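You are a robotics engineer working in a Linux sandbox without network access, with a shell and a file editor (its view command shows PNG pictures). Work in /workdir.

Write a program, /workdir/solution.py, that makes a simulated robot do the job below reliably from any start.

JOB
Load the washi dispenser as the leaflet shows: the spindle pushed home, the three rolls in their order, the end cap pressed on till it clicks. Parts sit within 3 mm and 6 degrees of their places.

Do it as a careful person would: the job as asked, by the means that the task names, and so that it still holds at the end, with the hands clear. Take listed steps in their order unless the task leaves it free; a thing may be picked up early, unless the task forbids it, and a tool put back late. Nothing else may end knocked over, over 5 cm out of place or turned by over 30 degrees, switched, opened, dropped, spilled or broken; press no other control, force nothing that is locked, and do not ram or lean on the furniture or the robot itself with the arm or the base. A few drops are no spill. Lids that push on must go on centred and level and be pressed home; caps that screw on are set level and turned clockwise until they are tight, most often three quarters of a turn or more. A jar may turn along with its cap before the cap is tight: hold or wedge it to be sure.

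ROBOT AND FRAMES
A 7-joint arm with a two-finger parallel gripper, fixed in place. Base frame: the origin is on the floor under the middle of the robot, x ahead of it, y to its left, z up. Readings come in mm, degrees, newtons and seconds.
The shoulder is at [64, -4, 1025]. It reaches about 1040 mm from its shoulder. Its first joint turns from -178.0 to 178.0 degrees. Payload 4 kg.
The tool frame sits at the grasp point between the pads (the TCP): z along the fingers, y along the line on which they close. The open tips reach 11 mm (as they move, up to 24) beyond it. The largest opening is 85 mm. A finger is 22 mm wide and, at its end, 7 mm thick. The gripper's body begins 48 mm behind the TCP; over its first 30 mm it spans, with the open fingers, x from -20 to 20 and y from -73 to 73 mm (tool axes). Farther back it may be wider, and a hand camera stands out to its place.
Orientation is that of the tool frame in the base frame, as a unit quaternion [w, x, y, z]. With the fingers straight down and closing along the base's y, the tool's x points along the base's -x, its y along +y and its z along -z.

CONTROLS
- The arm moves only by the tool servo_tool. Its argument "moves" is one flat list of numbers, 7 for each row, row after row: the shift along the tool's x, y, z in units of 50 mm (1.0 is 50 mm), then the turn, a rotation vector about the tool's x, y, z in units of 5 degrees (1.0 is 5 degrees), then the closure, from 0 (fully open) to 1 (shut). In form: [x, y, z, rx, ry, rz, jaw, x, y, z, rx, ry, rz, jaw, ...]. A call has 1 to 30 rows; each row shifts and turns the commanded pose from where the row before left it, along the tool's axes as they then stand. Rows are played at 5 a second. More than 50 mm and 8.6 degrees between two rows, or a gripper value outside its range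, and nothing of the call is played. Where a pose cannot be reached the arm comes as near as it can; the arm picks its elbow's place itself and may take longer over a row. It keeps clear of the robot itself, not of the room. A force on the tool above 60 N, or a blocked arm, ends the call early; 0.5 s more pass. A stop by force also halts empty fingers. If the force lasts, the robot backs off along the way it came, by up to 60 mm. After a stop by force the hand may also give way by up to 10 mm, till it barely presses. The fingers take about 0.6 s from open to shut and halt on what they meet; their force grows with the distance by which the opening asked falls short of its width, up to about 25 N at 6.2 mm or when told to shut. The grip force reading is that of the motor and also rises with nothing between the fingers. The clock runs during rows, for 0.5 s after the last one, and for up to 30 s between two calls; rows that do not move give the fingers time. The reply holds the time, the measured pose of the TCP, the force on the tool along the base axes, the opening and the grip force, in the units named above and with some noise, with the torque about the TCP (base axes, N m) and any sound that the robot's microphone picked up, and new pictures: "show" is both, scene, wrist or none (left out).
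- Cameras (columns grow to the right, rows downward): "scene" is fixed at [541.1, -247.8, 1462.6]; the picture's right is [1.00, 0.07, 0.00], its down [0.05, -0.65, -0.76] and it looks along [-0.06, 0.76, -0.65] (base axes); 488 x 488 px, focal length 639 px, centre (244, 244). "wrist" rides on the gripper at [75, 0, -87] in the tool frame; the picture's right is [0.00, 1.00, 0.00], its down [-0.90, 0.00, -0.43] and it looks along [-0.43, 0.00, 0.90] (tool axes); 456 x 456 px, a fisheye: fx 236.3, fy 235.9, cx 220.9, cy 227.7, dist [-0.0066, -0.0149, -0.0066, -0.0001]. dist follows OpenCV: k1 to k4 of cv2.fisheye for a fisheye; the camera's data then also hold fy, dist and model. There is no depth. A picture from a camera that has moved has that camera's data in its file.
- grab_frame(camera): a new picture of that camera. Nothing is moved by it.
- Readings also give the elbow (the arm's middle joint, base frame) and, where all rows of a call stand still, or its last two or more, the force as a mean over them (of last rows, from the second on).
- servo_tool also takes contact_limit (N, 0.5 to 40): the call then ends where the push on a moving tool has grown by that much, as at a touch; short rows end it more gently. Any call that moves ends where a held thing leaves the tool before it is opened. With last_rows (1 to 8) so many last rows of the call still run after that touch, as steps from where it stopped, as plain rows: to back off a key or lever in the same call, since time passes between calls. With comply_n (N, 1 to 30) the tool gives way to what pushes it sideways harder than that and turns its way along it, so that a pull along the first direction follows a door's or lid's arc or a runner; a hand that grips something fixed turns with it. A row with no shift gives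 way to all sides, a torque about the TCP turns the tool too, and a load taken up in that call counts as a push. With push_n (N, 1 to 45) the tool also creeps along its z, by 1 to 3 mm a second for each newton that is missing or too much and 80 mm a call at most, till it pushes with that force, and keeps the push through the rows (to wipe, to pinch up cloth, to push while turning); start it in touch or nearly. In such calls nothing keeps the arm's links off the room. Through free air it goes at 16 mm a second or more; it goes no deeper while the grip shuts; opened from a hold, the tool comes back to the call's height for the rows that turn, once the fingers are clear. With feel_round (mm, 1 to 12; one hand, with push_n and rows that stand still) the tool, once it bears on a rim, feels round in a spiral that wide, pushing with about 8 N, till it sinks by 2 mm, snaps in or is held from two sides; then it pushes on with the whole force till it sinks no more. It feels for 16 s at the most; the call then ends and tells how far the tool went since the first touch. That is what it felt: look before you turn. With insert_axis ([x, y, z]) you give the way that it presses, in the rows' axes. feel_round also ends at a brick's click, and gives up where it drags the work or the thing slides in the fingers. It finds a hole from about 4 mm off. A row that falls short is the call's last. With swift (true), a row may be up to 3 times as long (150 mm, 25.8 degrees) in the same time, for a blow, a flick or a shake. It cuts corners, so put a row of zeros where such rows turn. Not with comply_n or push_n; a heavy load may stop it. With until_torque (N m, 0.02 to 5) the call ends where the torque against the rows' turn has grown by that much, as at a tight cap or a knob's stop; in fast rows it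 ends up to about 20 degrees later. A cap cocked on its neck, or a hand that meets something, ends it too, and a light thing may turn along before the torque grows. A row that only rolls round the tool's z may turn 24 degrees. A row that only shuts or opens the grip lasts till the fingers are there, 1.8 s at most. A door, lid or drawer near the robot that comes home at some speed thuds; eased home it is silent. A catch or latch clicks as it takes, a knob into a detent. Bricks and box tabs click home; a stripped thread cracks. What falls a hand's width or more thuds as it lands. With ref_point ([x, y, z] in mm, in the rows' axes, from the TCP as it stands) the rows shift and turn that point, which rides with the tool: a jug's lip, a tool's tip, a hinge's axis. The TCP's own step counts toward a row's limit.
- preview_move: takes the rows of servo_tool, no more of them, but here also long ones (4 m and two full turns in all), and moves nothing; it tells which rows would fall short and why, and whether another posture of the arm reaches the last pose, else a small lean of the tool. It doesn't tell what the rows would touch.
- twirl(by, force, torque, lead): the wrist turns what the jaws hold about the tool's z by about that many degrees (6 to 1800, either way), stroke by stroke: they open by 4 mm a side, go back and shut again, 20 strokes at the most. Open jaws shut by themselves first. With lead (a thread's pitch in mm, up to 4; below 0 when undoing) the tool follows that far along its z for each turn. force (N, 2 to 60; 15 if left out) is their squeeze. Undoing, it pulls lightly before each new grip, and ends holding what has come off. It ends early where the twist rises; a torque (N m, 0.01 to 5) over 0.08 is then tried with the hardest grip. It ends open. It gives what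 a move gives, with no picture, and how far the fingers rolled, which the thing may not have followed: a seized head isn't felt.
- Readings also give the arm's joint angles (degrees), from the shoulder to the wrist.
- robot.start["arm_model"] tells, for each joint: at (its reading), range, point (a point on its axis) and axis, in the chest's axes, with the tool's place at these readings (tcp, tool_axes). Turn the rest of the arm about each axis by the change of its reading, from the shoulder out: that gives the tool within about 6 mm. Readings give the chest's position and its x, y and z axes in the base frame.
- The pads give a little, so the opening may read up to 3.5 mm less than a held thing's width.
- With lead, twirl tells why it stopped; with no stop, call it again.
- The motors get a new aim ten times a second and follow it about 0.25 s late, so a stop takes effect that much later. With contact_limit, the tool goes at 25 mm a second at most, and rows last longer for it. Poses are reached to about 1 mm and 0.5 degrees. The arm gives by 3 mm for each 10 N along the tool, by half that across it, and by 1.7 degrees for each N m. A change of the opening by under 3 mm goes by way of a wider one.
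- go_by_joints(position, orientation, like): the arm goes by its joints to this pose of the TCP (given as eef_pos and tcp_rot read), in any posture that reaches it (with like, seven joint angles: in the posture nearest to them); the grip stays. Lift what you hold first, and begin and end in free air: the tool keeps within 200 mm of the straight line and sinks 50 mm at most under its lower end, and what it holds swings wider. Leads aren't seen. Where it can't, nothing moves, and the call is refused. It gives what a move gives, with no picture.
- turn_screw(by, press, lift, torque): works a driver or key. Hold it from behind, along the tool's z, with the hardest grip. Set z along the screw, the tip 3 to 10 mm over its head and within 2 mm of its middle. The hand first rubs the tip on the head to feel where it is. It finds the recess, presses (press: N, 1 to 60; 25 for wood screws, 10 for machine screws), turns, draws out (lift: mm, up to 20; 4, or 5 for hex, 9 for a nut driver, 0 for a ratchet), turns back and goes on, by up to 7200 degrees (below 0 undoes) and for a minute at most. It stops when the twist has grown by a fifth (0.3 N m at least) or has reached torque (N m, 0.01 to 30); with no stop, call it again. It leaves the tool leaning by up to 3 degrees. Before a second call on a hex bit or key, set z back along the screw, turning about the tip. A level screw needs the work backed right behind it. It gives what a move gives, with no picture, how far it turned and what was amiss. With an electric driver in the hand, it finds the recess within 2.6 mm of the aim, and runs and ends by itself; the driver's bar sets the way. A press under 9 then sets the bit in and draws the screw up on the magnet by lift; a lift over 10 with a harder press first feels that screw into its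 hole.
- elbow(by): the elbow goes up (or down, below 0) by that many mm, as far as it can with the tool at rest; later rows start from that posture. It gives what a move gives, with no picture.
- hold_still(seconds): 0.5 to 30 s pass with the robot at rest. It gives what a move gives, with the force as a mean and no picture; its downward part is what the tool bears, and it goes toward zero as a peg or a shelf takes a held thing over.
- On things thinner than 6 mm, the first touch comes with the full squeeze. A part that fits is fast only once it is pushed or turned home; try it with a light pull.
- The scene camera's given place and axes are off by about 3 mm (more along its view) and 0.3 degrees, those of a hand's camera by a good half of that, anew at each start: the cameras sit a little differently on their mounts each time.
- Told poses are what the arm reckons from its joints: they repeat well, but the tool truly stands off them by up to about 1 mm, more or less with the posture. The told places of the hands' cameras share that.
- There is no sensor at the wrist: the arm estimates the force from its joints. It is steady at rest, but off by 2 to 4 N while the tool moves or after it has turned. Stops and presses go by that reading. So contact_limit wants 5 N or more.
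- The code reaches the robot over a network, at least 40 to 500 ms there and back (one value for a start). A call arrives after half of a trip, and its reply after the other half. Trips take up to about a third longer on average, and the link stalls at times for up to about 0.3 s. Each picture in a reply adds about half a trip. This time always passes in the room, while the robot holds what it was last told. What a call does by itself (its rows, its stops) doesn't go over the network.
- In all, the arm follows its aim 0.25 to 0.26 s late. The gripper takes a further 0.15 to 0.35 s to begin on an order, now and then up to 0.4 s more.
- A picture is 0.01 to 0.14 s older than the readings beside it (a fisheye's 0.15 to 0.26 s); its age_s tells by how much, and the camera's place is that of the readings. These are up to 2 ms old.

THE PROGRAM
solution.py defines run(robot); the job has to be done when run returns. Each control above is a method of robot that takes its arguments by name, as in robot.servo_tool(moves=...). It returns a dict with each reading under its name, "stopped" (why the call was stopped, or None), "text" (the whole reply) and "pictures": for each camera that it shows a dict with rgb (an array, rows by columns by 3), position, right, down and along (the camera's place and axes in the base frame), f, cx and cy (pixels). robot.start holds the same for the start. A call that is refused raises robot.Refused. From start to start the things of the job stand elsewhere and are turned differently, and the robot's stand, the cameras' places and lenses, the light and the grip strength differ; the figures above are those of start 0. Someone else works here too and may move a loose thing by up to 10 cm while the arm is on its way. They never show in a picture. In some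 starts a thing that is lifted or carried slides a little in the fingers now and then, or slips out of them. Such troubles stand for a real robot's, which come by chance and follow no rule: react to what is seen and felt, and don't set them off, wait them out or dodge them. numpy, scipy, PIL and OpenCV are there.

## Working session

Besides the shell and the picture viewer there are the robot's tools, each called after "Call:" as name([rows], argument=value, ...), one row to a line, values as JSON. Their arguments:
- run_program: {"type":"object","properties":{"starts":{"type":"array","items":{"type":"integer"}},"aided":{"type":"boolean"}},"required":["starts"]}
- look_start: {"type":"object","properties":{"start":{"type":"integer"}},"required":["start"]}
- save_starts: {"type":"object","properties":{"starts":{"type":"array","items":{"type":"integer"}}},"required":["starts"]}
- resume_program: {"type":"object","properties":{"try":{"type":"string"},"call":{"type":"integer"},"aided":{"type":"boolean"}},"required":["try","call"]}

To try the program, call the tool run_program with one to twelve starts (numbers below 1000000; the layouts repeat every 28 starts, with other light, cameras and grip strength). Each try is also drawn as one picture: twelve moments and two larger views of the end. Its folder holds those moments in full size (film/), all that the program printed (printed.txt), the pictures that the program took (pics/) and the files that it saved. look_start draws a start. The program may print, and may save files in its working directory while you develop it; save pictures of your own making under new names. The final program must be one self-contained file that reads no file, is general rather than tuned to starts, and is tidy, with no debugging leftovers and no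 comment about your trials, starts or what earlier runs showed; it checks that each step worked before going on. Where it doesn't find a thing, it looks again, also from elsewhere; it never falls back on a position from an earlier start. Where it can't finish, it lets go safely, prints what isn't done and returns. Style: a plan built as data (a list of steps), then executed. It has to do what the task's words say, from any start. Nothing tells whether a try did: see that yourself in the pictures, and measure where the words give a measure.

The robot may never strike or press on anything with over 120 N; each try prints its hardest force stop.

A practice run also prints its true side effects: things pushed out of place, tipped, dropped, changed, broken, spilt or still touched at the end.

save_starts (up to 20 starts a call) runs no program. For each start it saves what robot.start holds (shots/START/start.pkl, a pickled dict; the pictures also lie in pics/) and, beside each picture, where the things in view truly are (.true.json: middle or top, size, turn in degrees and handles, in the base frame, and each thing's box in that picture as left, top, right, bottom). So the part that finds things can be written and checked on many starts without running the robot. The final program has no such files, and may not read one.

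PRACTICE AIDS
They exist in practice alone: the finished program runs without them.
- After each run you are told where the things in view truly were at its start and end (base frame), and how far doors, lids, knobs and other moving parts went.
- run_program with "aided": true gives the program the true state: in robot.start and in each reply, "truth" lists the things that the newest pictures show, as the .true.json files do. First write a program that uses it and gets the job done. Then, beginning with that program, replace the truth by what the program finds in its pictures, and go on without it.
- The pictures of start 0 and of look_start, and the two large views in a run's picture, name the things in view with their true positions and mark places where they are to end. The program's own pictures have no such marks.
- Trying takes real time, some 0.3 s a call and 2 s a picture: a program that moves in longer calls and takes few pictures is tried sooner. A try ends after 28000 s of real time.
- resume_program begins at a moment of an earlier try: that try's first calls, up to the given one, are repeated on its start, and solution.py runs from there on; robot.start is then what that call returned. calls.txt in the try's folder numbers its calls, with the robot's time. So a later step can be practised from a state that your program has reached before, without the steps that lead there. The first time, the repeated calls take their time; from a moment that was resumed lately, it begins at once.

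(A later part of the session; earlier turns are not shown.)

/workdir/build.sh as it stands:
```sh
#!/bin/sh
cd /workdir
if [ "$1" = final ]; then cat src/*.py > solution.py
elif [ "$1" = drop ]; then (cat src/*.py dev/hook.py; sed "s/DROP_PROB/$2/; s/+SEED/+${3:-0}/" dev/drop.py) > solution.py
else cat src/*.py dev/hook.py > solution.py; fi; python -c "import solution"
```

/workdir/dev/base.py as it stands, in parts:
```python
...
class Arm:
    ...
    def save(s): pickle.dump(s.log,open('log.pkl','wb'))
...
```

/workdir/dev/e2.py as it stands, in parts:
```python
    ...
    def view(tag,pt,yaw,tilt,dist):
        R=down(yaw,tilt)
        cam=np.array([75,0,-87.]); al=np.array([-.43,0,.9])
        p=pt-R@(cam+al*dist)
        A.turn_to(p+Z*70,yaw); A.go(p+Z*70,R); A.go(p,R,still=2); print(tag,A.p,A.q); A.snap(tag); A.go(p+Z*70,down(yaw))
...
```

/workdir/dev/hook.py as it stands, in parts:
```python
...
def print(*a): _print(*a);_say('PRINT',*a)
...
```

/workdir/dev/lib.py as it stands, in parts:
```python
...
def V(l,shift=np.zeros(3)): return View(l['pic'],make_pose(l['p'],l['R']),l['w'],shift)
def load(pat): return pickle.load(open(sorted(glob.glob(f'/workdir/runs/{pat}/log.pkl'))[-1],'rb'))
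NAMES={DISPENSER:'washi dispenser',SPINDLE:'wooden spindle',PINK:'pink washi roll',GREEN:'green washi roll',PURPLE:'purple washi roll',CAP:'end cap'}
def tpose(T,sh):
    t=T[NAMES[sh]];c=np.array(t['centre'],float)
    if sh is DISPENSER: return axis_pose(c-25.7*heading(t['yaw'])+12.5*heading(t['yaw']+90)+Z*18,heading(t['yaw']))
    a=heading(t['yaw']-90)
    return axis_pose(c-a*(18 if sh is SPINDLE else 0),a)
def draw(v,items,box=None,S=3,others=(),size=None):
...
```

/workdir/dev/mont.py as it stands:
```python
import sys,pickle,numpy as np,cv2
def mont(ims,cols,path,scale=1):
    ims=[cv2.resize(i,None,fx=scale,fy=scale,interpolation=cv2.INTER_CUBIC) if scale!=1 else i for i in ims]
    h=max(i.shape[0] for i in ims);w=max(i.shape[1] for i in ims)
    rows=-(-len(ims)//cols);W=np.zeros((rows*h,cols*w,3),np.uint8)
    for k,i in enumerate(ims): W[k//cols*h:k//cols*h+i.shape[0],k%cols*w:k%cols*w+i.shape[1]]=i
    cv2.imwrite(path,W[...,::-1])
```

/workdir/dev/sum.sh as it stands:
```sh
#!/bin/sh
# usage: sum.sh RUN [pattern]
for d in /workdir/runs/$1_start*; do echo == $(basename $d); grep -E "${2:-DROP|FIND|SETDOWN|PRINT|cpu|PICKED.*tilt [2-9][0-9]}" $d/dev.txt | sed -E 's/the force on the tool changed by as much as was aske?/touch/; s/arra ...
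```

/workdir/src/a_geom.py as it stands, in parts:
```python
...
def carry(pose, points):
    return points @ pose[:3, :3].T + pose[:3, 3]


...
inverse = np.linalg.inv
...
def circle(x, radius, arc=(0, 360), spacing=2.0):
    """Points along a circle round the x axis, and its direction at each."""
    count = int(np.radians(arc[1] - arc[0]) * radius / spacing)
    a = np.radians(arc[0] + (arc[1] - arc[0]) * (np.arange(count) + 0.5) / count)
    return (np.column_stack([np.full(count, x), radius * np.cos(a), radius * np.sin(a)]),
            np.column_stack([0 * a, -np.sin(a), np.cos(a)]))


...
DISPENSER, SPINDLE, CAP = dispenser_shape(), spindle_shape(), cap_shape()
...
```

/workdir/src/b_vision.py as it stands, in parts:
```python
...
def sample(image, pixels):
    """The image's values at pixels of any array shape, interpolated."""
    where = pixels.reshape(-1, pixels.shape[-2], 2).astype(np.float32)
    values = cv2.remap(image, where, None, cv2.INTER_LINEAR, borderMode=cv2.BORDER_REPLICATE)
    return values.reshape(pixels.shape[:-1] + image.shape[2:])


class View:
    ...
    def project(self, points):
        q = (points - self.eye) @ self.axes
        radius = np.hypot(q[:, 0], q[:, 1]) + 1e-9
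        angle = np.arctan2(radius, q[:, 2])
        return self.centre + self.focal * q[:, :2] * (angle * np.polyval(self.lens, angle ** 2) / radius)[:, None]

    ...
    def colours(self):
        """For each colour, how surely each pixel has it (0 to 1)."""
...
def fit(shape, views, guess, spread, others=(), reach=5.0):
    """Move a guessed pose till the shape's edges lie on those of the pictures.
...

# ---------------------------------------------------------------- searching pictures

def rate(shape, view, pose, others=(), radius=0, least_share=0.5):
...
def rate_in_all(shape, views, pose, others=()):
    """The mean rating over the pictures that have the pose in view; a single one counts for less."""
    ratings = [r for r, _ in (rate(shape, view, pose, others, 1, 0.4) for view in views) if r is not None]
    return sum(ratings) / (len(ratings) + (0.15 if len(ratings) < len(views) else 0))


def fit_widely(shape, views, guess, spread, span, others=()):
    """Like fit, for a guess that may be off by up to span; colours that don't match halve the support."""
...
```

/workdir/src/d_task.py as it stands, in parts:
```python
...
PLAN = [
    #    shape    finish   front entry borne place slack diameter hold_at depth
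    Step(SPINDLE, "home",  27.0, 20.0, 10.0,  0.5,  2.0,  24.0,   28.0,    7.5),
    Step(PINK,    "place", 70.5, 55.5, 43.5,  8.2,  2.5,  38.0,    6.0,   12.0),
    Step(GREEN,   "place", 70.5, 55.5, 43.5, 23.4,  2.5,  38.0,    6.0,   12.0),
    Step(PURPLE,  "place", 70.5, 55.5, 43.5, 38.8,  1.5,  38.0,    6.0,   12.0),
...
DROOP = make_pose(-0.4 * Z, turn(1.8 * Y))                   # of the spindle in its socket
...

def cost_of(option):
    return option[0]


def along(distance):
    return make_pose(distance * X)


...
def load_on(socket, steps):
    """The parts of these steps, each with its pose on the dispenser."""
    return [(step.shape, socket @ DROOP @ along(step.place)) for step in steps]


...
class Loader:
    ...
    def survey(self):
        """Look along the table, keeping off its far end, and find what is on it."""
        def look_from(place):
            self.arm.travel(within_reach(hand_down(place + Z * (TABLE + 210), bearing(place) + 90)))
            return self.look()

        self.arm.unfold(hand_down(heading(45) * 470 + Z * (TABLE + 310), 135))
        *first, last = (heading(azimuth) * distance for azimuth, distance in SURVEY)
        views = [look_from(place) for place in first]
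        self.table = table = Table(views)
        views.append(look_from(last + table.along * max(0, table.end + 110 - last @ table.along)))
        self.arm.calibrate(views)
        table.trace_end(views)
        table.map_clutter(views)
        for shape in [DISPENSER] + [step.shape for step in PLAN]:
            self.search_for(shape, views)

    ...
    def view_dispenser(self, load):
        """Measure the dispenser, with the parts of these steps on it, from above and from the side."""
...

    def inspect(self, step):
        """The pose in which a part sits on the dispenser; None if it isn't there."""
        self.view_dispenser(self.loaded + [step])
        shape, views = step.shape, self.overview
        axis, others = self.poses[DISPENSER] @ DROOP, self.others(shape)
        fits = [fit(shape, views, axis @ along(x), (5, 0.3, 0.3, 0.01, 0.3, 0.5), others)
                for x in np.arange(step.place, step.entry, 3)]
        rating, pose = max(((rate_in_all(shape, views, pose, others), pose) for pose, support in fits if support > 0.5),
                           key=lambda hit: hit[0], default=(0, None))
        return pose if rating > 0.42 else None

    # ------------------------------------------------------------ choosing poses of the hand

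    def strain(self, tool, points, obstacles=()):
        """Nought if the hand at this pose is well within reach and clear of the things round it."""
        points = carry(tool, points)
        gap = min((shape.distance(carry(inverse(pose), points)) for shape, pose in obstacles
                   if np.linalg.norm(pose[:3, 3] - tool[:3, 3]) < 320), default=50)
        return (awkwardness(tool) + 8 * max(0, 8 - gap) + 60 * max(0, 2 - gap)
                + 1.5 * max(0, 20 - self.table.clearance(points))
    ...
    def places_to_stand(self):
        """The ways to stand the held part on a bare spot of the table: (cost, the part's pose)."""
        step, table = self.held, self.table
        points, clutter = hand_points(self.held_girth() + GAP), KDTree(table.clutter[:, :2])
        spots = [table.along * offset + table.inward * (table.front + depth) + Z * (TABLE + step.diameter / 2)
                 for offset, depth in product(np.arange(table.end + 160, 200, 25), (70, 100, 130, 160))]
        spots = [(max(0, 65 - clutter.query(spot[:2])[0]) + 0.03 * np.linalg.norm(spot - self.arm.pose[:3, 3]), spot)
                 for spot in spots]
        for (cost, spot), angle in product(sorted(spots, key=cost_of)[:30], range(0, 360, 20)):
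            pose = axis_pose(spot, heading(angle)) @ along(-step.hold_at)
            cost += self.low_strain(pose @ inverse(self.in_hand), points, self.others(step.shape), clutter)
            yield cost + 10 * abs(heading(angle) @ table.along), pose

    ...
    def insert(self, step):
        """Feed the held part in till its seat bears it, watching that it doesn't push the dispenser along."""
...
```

```bash
cd /workdir; cat > dev/t36.py <<'E'
import sys;sys.path.insert(0,'dev')
from lib import *
from multiprocessing import Pool
SH={s.name:s for s in NAMES}
def job(f):
    L=pickle.load(open(f,'rb'));out=[]
    for k in range(1,len(L)):
        a,b=L[k-1],L[k];c=L[k+1] if k+1<len(L) else b
        if not(a['tag']==b['tag']=='view_dispenser' and not b['held'] and b['n']<5 and (c is b or c['tag']!='view_dispenser')): continue
        n=b['n'];st=PLAN[n]
        if 'dispenser' not in c['poses']: continue
        vs=[V(e,e['shift']) for e in (a,b)]
        P={SH[m]:p for m,p in c['poses'].items()}
        sock=P[DISPENSER]
        sock,_=fit_widely(DISPENSER,vs,sock,(5, 5, 1.5, 0.01, 0.01, 5), (4, 4, 0, 0, 0, 0),load_on(sock,PLAN[:n+1]))
        P[DISPENSER]=sock;P.update(load_on(sock,PLAN[:n]))
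        others=[(s,p) for s,p in P.items() if s is not st.shape]
        T=b['truth'];t=None
        if NAMES[st.shape] in T and 'washi dispenser' in T:
            t=carry(inverse(tpose(T,DISPENSER)),np.array(T[NAMES[st.shape]]['centre'],float))-18*X*(n==0)
        on=t is not None and np.hypot(t[1],t[2])<6 and -3<t[0]<st.entry+3
        out.append(dict(f=f[5:17],k=k,n=n,on=on,t=t,a=a,b=b,sock=sock,others=[(s.name,p) for s,p in others]))
    return out
fs=[f for f in sorted(glob.glob('runs/*/log.pkl')) if 13<=int(f[5:8])<=22]
with Pool(2) as p: R=[r for o in p.map(job,fs) for r in o]
pickle.dump(R,open('/tmp/insp.pkl','wb'));print(len(R))
E
python dev/t36.py
cat > dev/t37.py <<'E'
import sys;sys.path.insert(0,'dev')
from lib import *
SH={s.name:s for s in NAMES}
R=pickle.load(open('/tmp/insp.pkl','rb'))
for r in R:
    if r['n']!=4: continue
    st=PLAN[4];vs=[V(e,e['shift']) for e in (r['a'],r['b'])];o=[(SH[m],p) for m,p in r['others']];sock=r['sock']
    s=''
    for sp in [(5,.5,1,.01,1,1),(5,.3,.3,.01,.3,.5)]:
        for x in (56,59,62):
            p,su=fit(CAP,vs,sock@DROOP@along(x),sp,o);s+=' %5.1f %.2f %.2f |'%(carry(inverse(sock),p[:3,3])[0],su,rate_in_all(CAP,vs,p,o))
        s+='|'
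    print(r['f'],'%3d'%r['k'],'%5.1f'%r['t'][0] if r['on'] else '  off' if r['t'] is not None else '    ?',s)
E
python dev/t37.py
```

```text
206
014_start1/l  47  56.2   55.9 0.69 0.58 |  55.9 0.69 0.59 |  64.6 0.23 0.22 ||  56.0 0.63 0.58 |  56.0 0.63 0.58 |  64.4 0.20 0.22 ||
014_start2/l  41  56.5   56.6 0.52 0.66 |  56.7 0.53 0.66 |  60.6 0.27 0.28 ||  57.7 0.62 0.63 |  57.7 0.62 0.63 |  60.7 0.27 0.29 ||
014_start4/l  46  56.7   56.2 0.71 0.67 |  56.2 0.71 0.67 |  61.6 0.30 0.23 ||  55.9 0.67 0.68 |  55.9 0.67 0.67 |  61.7 0.31 0.23 ||
014_start5/l  52  56.5   57.0 0.88 0.68 |  57.0 0.88 0.69 |  61.2 0.24 0.13 ||  56.8 0.81 0.69 |  56.8 0.81 0.69 |  61.1 0.23 0.13 ||
016_start13/  44  57.5   56.8 0.77 0.65 |  56.8 0.77 0.65 |  61.9 0.13 0.09 ||  56.8 0.74 0.66 |  56.8 0.74 0.66 |  61.1 0.13 0.09 ||
016_start3/l  48  56.2   56.7 0.60 0.51 |  56.7 0.60 0.52 |  66.1 0.15 0.21 ||  56.7 0.59 0.52 |  56.7 0.59 0.52 |  66.1 0.16 0.21 ||
016_start6/l  44  57.4   56.5 0.67 0.69 |  56.5 0.67 0.69 |  63.2 0.32 0.18 ||  56.3 0.60 0.71 |  56.3 0.59 0.71 |  63.4 0.33 0.19 ||
016_start7/l  44  56.2   55.7 0.56 0.52 |  56.9 0.74 0.60 |  63.9 0.16 0.17 ||  56.8 0.66 0.59 |  56.8 0.66 0.59 |  62.1 0.18 0.12 ||
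018_start11/  74   off   53.8 0.52 0.35 |  59.3 0.39 0.06 |  63.9 0.32 0.36 ||  53.8 0.51 0.37 |  59.3 0.32 0.06 |  64.2 0.32 0.36 ||
018_start11/  90  56.7   56.1 0.68 0.56 |  56.1 0.68 0.56 |  64.4 0.25 0.26 ||  56.1 0.68 0.56 |  56.1 0.68 0.56 |  63.6 0.23 0.25 ||
018_start12/  76  56.0   56.1 0.56 0.51 |  57.7 0.78 0.60 |  64.2 0.21 0.25 ||  57.4 0.59 0.58 |  57.5 0.60 0.58 |  65.7 0.16 0.25 ||
019_start10/  93  56.3   56.7 0.87 0.63 |  56.7 0.87 0.63 |  63.0 0.29 0.14 ||  56.5 0.86 0.68 |  56.5 0.86 0.68 |  63.1 0.27 0.14 ||
020_start14/  98  56.3   57.6 0.63 0.62 |  57.6 0.62 0.61 |  57.7 0.62 0.61 ||  57.4 0.61 0.62 |  57.4 0.61 0.62 |  61.7 0.22 0.17 ||
020_start16/ 100  56.2   56.1 0.69 0.59 |  56.1 0.69 0.59 |  58.0 0.41 0.44 ||  56.2 0.66 0.60 |  56.2 0.66 0.60 |  58.0 0.40 0.47 ||
020_start18/  87   off   54.8 0.42 0.37 |  59.7 0.17 0.14 |  64.1 0.38 0.42 ||  55.2 0.35 0.37 |  58.9 0.11 0.11 |  63.8 0.32 0.37 ||
020_start18/ 108  57.5   56.2 0.55 0.68 |  56.2 0.56 0.68 |  60.8 0.28 0.25 ||  56.1 0.54 0.69 |  56.5 0.49 0.69 |  60.9 0.29 0.26 ||
021_start17/  44  56.1   56.7 0.60 0.61 |  56.7 0.61 0.61 |  62.6 0.32 0.17 ||  56.8 0.48 0.60 |  56.8 0.48 0.60 |  62.7 0.33 0.17 ||
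021_start18/  46  56.5   56.0 0.57 0.67 |  56.1 0.54 0.68 |  60.4 0.27 0.29 ||  56.5 0.43 0.67 |  56.7 0.46 0.67 |  60.4 0.28 0.30 ||
021_start21/  50  55.7   57.2 0.67 0.61 |  57.6 0.82 0.62 |  64.9 0.27 0.23 ||  57.5 0.78 0.61 |  57.5 0.78 0.61 |  65.2 0.24 0.24 ||
021_start23/  51  56.7   56.8 0.63 0.55 |  57.6 0.83 0.64 |  64.8 0.27 0.24 ||  57.5 0.82 0.62 |  57.5 0.82 0.63 |  65.8 0.20 0.24 ||
022_start47/  45     ?   56.2 0.55 0.68 |  56.3 0.55 0.68 |  60.4 0.29 0.24 ||  56.6 0.56 0.67 |  56.6 0.58 0.67 |  60.6 0.29 0.25 ||
022_start48/  46     ?   55.7 0.54 0.57 |  57.5 0.86 0.67 |  65.2 0.26 0.25 ||  57.4 0.80 0.66 |  57.4 0.81 0.66 |  65.2 0.26 0.25 ||
022_start50/  52     ?   56.1 0.64 0.62 |  57.6 0.78 0.69 |  57.8 0.83 0.66 ||  55.2 0.73 0.51 |  57.6 0.75 0.68 |  57.6 0.75 0.68 ||
022_start52/  44     ?   56.8 0.71 0.62 |  56.8 0.72 0.62 |  57.1 0.58 0.62 ||  56.7 0.68 0.65 |  56.7 0.68 0.65 |  60.5 0.28 0.20 ||
022_start53/  44     ?   56.8 0.62 0.68 |  56.8 0.62 0.68 |  60.6 0.27 0.26 ||  57.0 0.54 0.70 |  57.0 0.54 0.70 |  60.7 0.26 0.26 ||
022_start54/  44     ?   56.8 0.58 0.64 |  56.8 0.58 0.64 |  56.8 0.57 0.64 ||  56.9 0.48 0.65 |  57.0 0.50 0.64 |  60.9 0.21 0.21 ||
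```

```bash
cd /workdir; cat > dev/t38.py <<'E'
import sys;sys.path.insert(0,'dev')
from lib import *
from multiprocessing import Pool
SH={s.name:s for s in NAMES}
R=pickle.load(open('/tmp/insp.pkl','rb'))
def job(r):
    out=[]
    vs=[V(e,e['shift']) for e in (r['a'],r['b'])];sock=r['sock']
    cases=[(r['n'],r['on'],r['t'])] if r['t'] is not None else ([(r['n'],None,None)] if r['f'][:3]=='022' else [])
    if (r['on'] or r['f'][:3]=='022') and r['n']<4: cases.append((r['n']+1,False,None))
    for n,on,t in cases:
        st=PLAN[n];o=[(DISPENSER,sock)]+load_on(sock,PLAN[:n])
        fits=[fit(st.shape,vs,sock@DROOP@along(x),(5,.3,.3,.01,.3,.5),o) for x in np.arange(st.place,st.entry,3)]
        fits=[(rate_in_all(st.shape,vs,p,o),s,carry(inverse(sock),p[:3,3])[0]) for p,s in fits]
        b=max(fits,key=lambda f:f[0]+f[1]/2)
        out.append((n,on,*b,np.nan if t is None else t[0],r['f'],r['k']))
    return out
with Pool(2) as p: O=[x for o in p.map(job,R) for x in o]
pickle.dump(O,open('/tmp/insp2.pkl','wb'))
for n in range(5):
    for name,sel in (('on',lambda x:x[1] or (x[1] is None and x[2]>.3)),('off',lambda x:x[1] is not None and not x[1])):
        A=np.array([x[2:6] for x in O if x[0]==n and sel(x)],float)
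        if not len(A): continue
        m=A[:,0]+A[:,1]/2;e=A[:,2]-A[:,3]
        print(n,name,len(A),'rate %.2f-%.2f sup %.2f-%.2f merit %.2f-%.2f'%(A[:,0].min(),A[:,0].max(),A[:,1].min(),A[:,1].max(),m.min(),m.max()),('err %.1f..%.1f'%(np.nanmin(e),np.nanmax(e))) if name=='on' else '')
E
time python dev/t38.py
```

```text
0 on 30 rate 0.56-0.80 sup 0.71-0.97 merit 0.92-1.26 err -1.6..0.9
0 off 32 rate 0.00-0.07 sup 0.10-0.29 merit 0.06-0.20 
1 on 29 rate 0.47-0.79 sup 0.58-0.96 merit 0.77-1.27 err -1.3..0.9
1 off 44 rate 0.00-0.00 sup 0.13-0.63 merit 0.07-0.31 
2 on 25 rate 0.43-0.70 sup 0.59-0.83 merit 0.78-1.11 err -0.9..1.2
2 off 42 rate 0.00-0.12 sup 0.22-0.48 merit 0.11-0.24 
3 on 26 rate 0.53-0.75 sup 0.69-0.98 merit 0.89-1.22 err -1.2..1.2
3 off 36 rate 0.00-0.00 sup 0.29-0.62 merit 0.15-0.31 
4 on 24 rate 0.52-0.71 sup 0.46-0.86 merit 0.82-1.11 err -1.4..1.8
4 off 28 rate 0.31-0.56 sup 0.27-0.54 merit 0.51-0.79 
real	1m20.021s
user	2m30.913s
sys	0m1.082s
```

```bash
cd /workdir; cat > dev/t39.py <<'E'
import sys;sys.path.insert(0,'dev')
from lib import *
R=pickle.load(open('/tmp/insp.pkl','rb'))
on,off=[],[]
for r in R:
    if r['n']<3: continue
    vs=[V(e,e['shift']) for e in (r['a'],r['b'])]
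    spindle=r['sock']@DROOP@along(.5)
    pts=carry(spindle,circle(53.5,4.95,(50,130),1.0)[0])
    w=np.mean([sample(v.colours['wood'],v.project(pts)).mean() for v in vs])
    (on if r['n']==4 and (r['on'] or (r['t'] is None and r['f'][:3]=='022' and r['k']>43)) else off).append(w)
print(np.sort(on));print(np.sort(off))
E
python dev/t39.py
```

```text
[0.   0.   0.   0.   0.   0.   0.   0.   0.   0.   0.   0.   0.   0.   0.   0.   0.   0.   0.   0.   0.   0.   0.   0.01]
[0.03 0.5  0.52 0.91 0.93 0.96 0.97 0.97 0.98 0.98 0.98 0.99 0.99 0.99 0.99 1.   1.   1.   1.   1.   1.   1.   1.   1.   1.   1.   1.   1.   1.   1.   1.   1.   1.   1.   1.   1.   1.   1.   1.  ]
```

```bash
cd /workdir; cat >> dev/t39.py <<'E'
ims=[]
for r in R:
    if r['n']<3: continue
    vs=[V(e,e['shift']) for e in (r['a'],r['b'])]
    spindle=r['sock']@DROOP@along(.5)
    pts=carry(spindle,circle(53.5,4.95,(50,130),1.0)[0])
    w=np.mean([sample(v.colours['wood'],v.project(pts)).mean() for v in vs])
    if .02<w<.9: print(r['f'],r['k'],r['n'],r['on'],r['t'],w);ims.append(np.hstack([draw(v,[(SPINDLE,spindle)],S=3) for v in vs]))
from PIL import Image
Image.fromarray(np.vstack(ims)).save('v/t39.png')
E
python dev/t39.py | tail -3
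```

```text
020_start18/ 83 3 True [39.49  0.27 -2.  ] 0.5182824
021_start18/ 37 3 True [40.33  0.69 -2.  ] 0.031789687
022_start50/ 45 3 False None 0.5030495
```

View /workdir/v/t39.png

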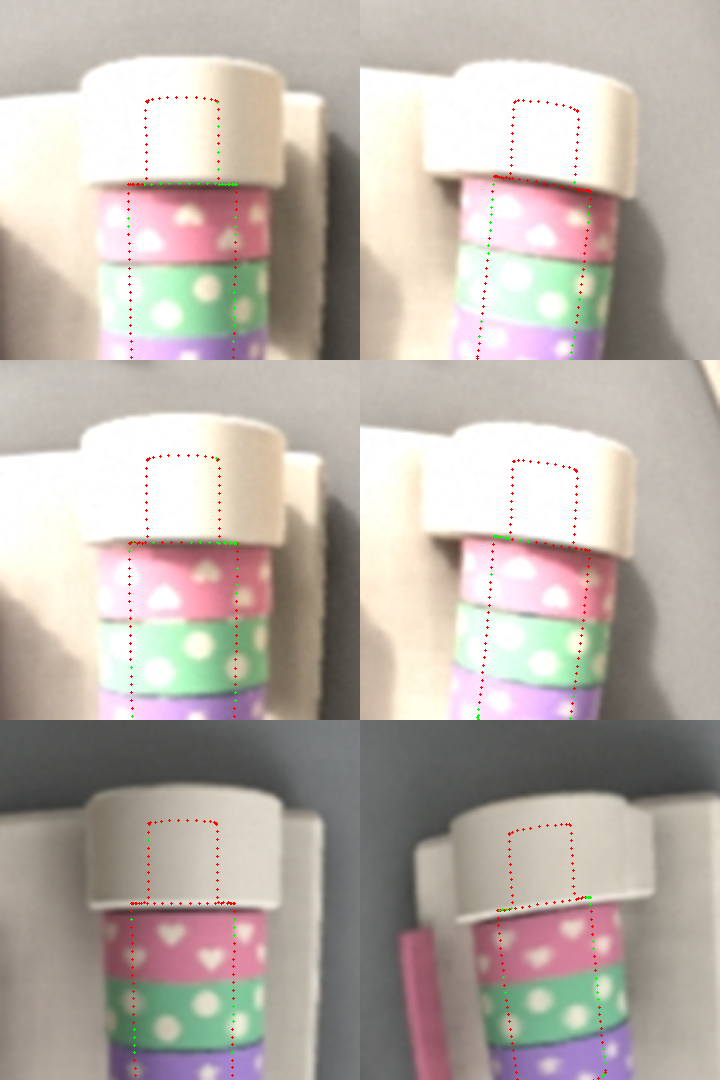

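```bash
cd /workdir; sed -i 's/draw(v,\[(SPINDLE,spindle)\],S=3)/draw(v,[(CAP,spindle@along(55))][:1],S=3,others=[(Shape("x",[Block((-900,-900,-900),(900,900,900))],[]),spindle)][:0])/' dev/t39.py; python dev/t39.py | tail -3
```

```text
020_start18/ 83 3 True [39.49  0.27 -2.  ] 0.5182824
021_start18/ 37 3 True [40.33  0.69 -2.  ] 0.031789687
022_start50/ 45 3 False None 0.5030495
```

View /workdir/v/t39.png

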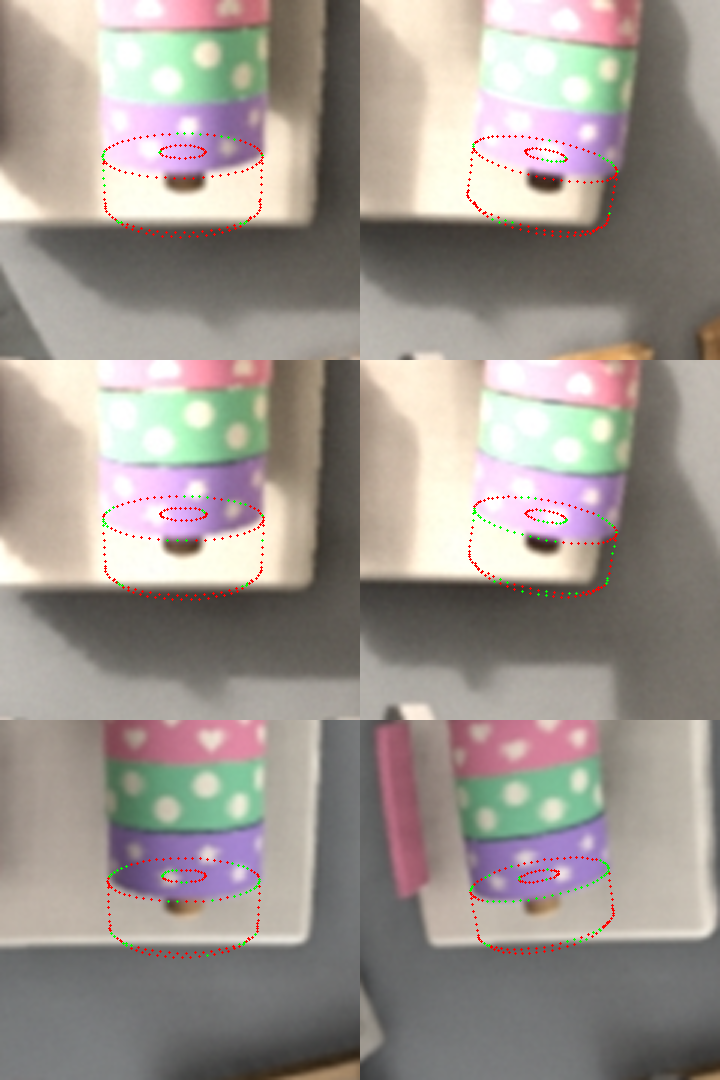

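```bash
cd /workdir; cat > dev/t39.py <<'E'
import sys;sys.path.insert(0,'dev')
from lib import *
R=pickle.load(open('/tmp/insp.pkl','rb'))
on,off=[],[]
for r in R:
    if r['n']<3: continue
    vs=[V(e,e['shift']) for e in (r['a'],r['b'])]
    spindle=r['sock']@DROOP@along(.5)
    pts=carry(spindle,circle(53,4.95,(50,130),1.0)[0])
    w=np.mean([sample(v.colours['pale'],v.project(pts)).mean() for v in vs])
    (on if r['n']==4 and (r['on'] or (r['t'] is None and r['f'][:3]=='022' and r['k']>43)) else off).append(w)
print(np.sort(on));print(np.sort(off))
E
python dev/t39.py
```

```text
[0.76 0.99 1.   1.   1.   1.   1.   1.   1.   1.   1.   1.   1.   1.   1.   1.   1.   1.   1.   1.   1.   1.   1.   1.  ]
[0.   0.   0.   0.   0.   0.   0.   0.   0.   0.   0.   0.01 0.01 0.01 0.02 0.02 0.03 0.03 0.03 0.04 0.04 0.05 0.05 0.05 0.06 0.07 0.09 0.1  0.1  0.1  0.11 0.11 0.12 0.2  0.21 0.23 0.27 0.29 0.43]
```

```bash
cd /workdir; python - <<'E'
p='src/d_task.py';s=open(p).read()
old=s[s.index("    def inspect"):s.index("    # ------------------------------------------------------------ choosing poses")]
new='''    def inspect(self, step):
        """The pose in which a part sits on the dispenser; None if it isn't there."""
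        self.view_dispenser(self.loaded + [step])
        shape, views = step.shape, self.overview
        axis, others = self.poses[DISPENSER] @ DROOP, self.others(shape)
        fits = [fit(shape, views, axis @ along(x), (5, 0.3, 0.3, 0.01, 0.3, 0.5), others)
                for x in np.arange(step.place, step.entry, 3)]
        merit, pose = max(((rate_in_all(shape, views, pose, others) + support / 2, pose) for pose, support in fits),
                          key=score_of)
        if shape is CAP:
            merit *= peg_covered(axis, views)
        return pose if merit > 0.5 else None

'''
s=s.replace(old,new)
s=s.replace('''def cost_of(option):
    return option[0]


''','')
s=s.replace('key=cost_of','key=first').replace('key=score_of','key=first')
s=s.replace("*first, last = (heading","*near, last = (heading").replace("for place in first]","for place in near]")
open(p,'w').write(s)

p='src/b_vision.py';s=open(p).read()
s=s.replace('''# ---------------------------------------------------------------- searching pictures
''','''def peg_covered(axis, views):
    """How surely something pale hides the peg of a spindle that lies along this axis (0 to 1)."""
    peg = carry(axis, circle(53.5, 4.95, (50, 130), 1.0)[0])
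    return np.mean([sample(view.colours["pale"], view.project(peg)) for view in views])


# ---------------------------------------------------------------- searching pictures
''')
open(p,'w').write(s)
E
grep -n "first\b" src/*.py; grep -n "lambda hit" src/*.py
```

```text
src/a_geom.py:176:        near, first, last = (np.linalg.norm(p + d * t[:, None], axis=1) for t in (nearest, enter, leave))
src/a_geom.py:177:        return (enter < leave) & (near < self.radius - SKIN) & (np.maximum(first, last) > self.bore)
src/b_vision.py:294:        """Follow the table on from where it was last seen, to the first break in it."""
src/b_vision.py:323:    """The spots of a colour and size on the table, the clearest first."""
src/b_vision.py:333:    """The likeliest poses of a shape in the pictures, each with its rating, the best first."""
src/c_arm.py:133:        first, last = (within_reach(shifted(pose, Z * max(0, CARRY - pose[2, 3]))) for pose in (self.aim, target))
src/c_arm.py:134:        here = self.wrist + wrap(wrist_angle(first) - self.wrist)
src/c_arm.py:140:            a, b = (table.middle(pose[:3, 3], pose[2, 3]) if table else pose[:3, 3] for pose in (first, last))
src/c_arm.py:144:        self.go(first, *way, last, target)
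src/d_task.py:11:    entry: float     # where it first meets its seat
src/d_task.py:255:                          key=first)
src/d_task.py:346:        for (cost, spot), angle in product(sorted(spots, key=first)[:30], range(0, 360, 20)):
src/d_task.py:399:        _, tool, grip = min(options, key=first)
src/d_task.py:411:        _, pose = min(self.places_to_stand(), key=first)
src/b_vision.py:233:    return refined(max(map(refined, [guess] + starts[:5]), key=lambda hit: hit[1])[0])
src/b_vision.py:352:    return sorted(found, key=lambda hit: -hit[0])
src/c_arm.py:161:                                 for start in grid((-2, 2), (-2, 2), (-4, 0, 4))), key=lambda hit: hit[1])
```

```bash
cd /workdir; python - <<'E'
p='src/d_task.py';s=open(p).read()
s=s.replace('key=first','key=score_of')
s=s.replace('''def along(distance):''','''def score_of(option):
    """Options are tuples that begin with their cost or merit."""
    return option[0]


def along(distance):''')
open(p,'w').write(s)
E
python dev/t35.py; ./build.sh; dev/sum.sh 022 "POSTURE|FIND|SETDOWN|PRINT|cpu|PRESS"
```

```text
0 24 -0.14 0.74 -1.7 0.9 min rate 0.56
1 23 -0.13 0.69 -1.3 0.9 min rate 0.47
2 19 -0.03 0.66 -0.9 1.2 min rate 0.43
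3 20 -0.03 0.65 -1.2 1.2 min rate 0.53
4 18 0.1 1.26 -3.6 1.8 min rate 0.54
[('start47/', 0, np.float64(0.4)), ('start47/', 1, np.float64(8.4)), ('start47/', 2, np.float64(23.9)), ('start47/', 3, np.float64(38.7)), ('start47/', 4, np.float64(57.3)), ('start48/', 0, np.float64(1.2)), ('start48/', 1, np.float64(9.2)), ('start48/', 2, np.float64(24.3)), ('start48/', 3, np.float64(38.8)), ('start48/', 4, np.float64(57.5)), ('start50/', 0, np.float64(1.7)), ('start50/', 1, np.float64(9.4)), ('start50/', 2, np.float64(24.4)), ('start50/', 3, np.float64(40.2)), ('start50/', 4, np.float64(57.7)), ('start52/', 0, np.float64(0.4)), ('start52/', 1, np.float64(8.6)), ('start52/', 2, np.float64(24.1)), ('start52/', 3, np.float64(39.7)), ('start52/', 4, np.float64(56.7)), ('start53/', 0, np.float64(1.1)), ('start53/', 1, np.float64(9.0)), ('start53/', 2, np.float64(23.6)), ('start53/', 3, np.float64(38.7)), ('start53/', 4, np.float64(57.0)), ('start54/', 0, np.float64(0.3)), ('start54/', 1, np.float64(10.1)), ('start54/', 2, np.float64(23.6)), ('start54/', 3, np.float64(38.1)), ('start54/', 4, np.float64(57.2))]
absent 66
== 022_start47
337.1 PRESS calls 5 went [-1.1 -0.2 -1.3] True
351.2 PRINT The dispenser is loaded.
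351.2 cpu 47 [None, None, None, None, None]
== 022_start48
 1.4 POSTURE by [-29. 15. -58. 87. 13. 85. 151.] [-19. 12. -43. 88. 8. 84. 156.] off 0.1 None time_s: 1.4 eef_pos: [415.9, 102.2, 1097.4] tcp_rot: [0.
320.4 PRESS calls 6 went [-1.1 0.5 -0.5] True
333.2 PRINT The dispenser is loaded.
333.2 cpu 50 [None, None, None, None, None]
== 022_start50
243.9 PRINT green roll: it is 3.4 mm off its place
279.3 PRINT green roll: it is 2.6 mm off its place
438.9 PRESS calls 5 went [-0.9 -0.2 -1.6] True
454.2 PRINT The dispenser is loaded.
454.2 cpu 54 [None, None, None, None, None]
== 022_start52
 2.1 POSTURE by [-26. 28. -62. 80. 25. 86. 146.] [ -5. 19. -24. 81. 8. 82. 161.] off 0.2 None time_s: 2.1 eef_pos: [487.0, 88.6, 1069.9] tcp_rot: [0.0
302.9 PRESS calls 6 went [-1.4 0.4 -0.7] True
314.5 PRINT The dispenser is loaded.
314.5 cpu 45 [None, None, None, None, None]
== 022_start53
295.3 PRESS calls 6 went [-1.4 0.4 -0.5] True
305.9 PRINT The dispenser is loaded.
305.9 cpu 49 [None, None, None, None, None]
== 022_start54
295.6 PRESS calls 6 went [-1. 0.1 -1.2] True
307.1 PRINT The dispenser is loaded.
307.1 cpu 49 [None, None, None, None, None]
```

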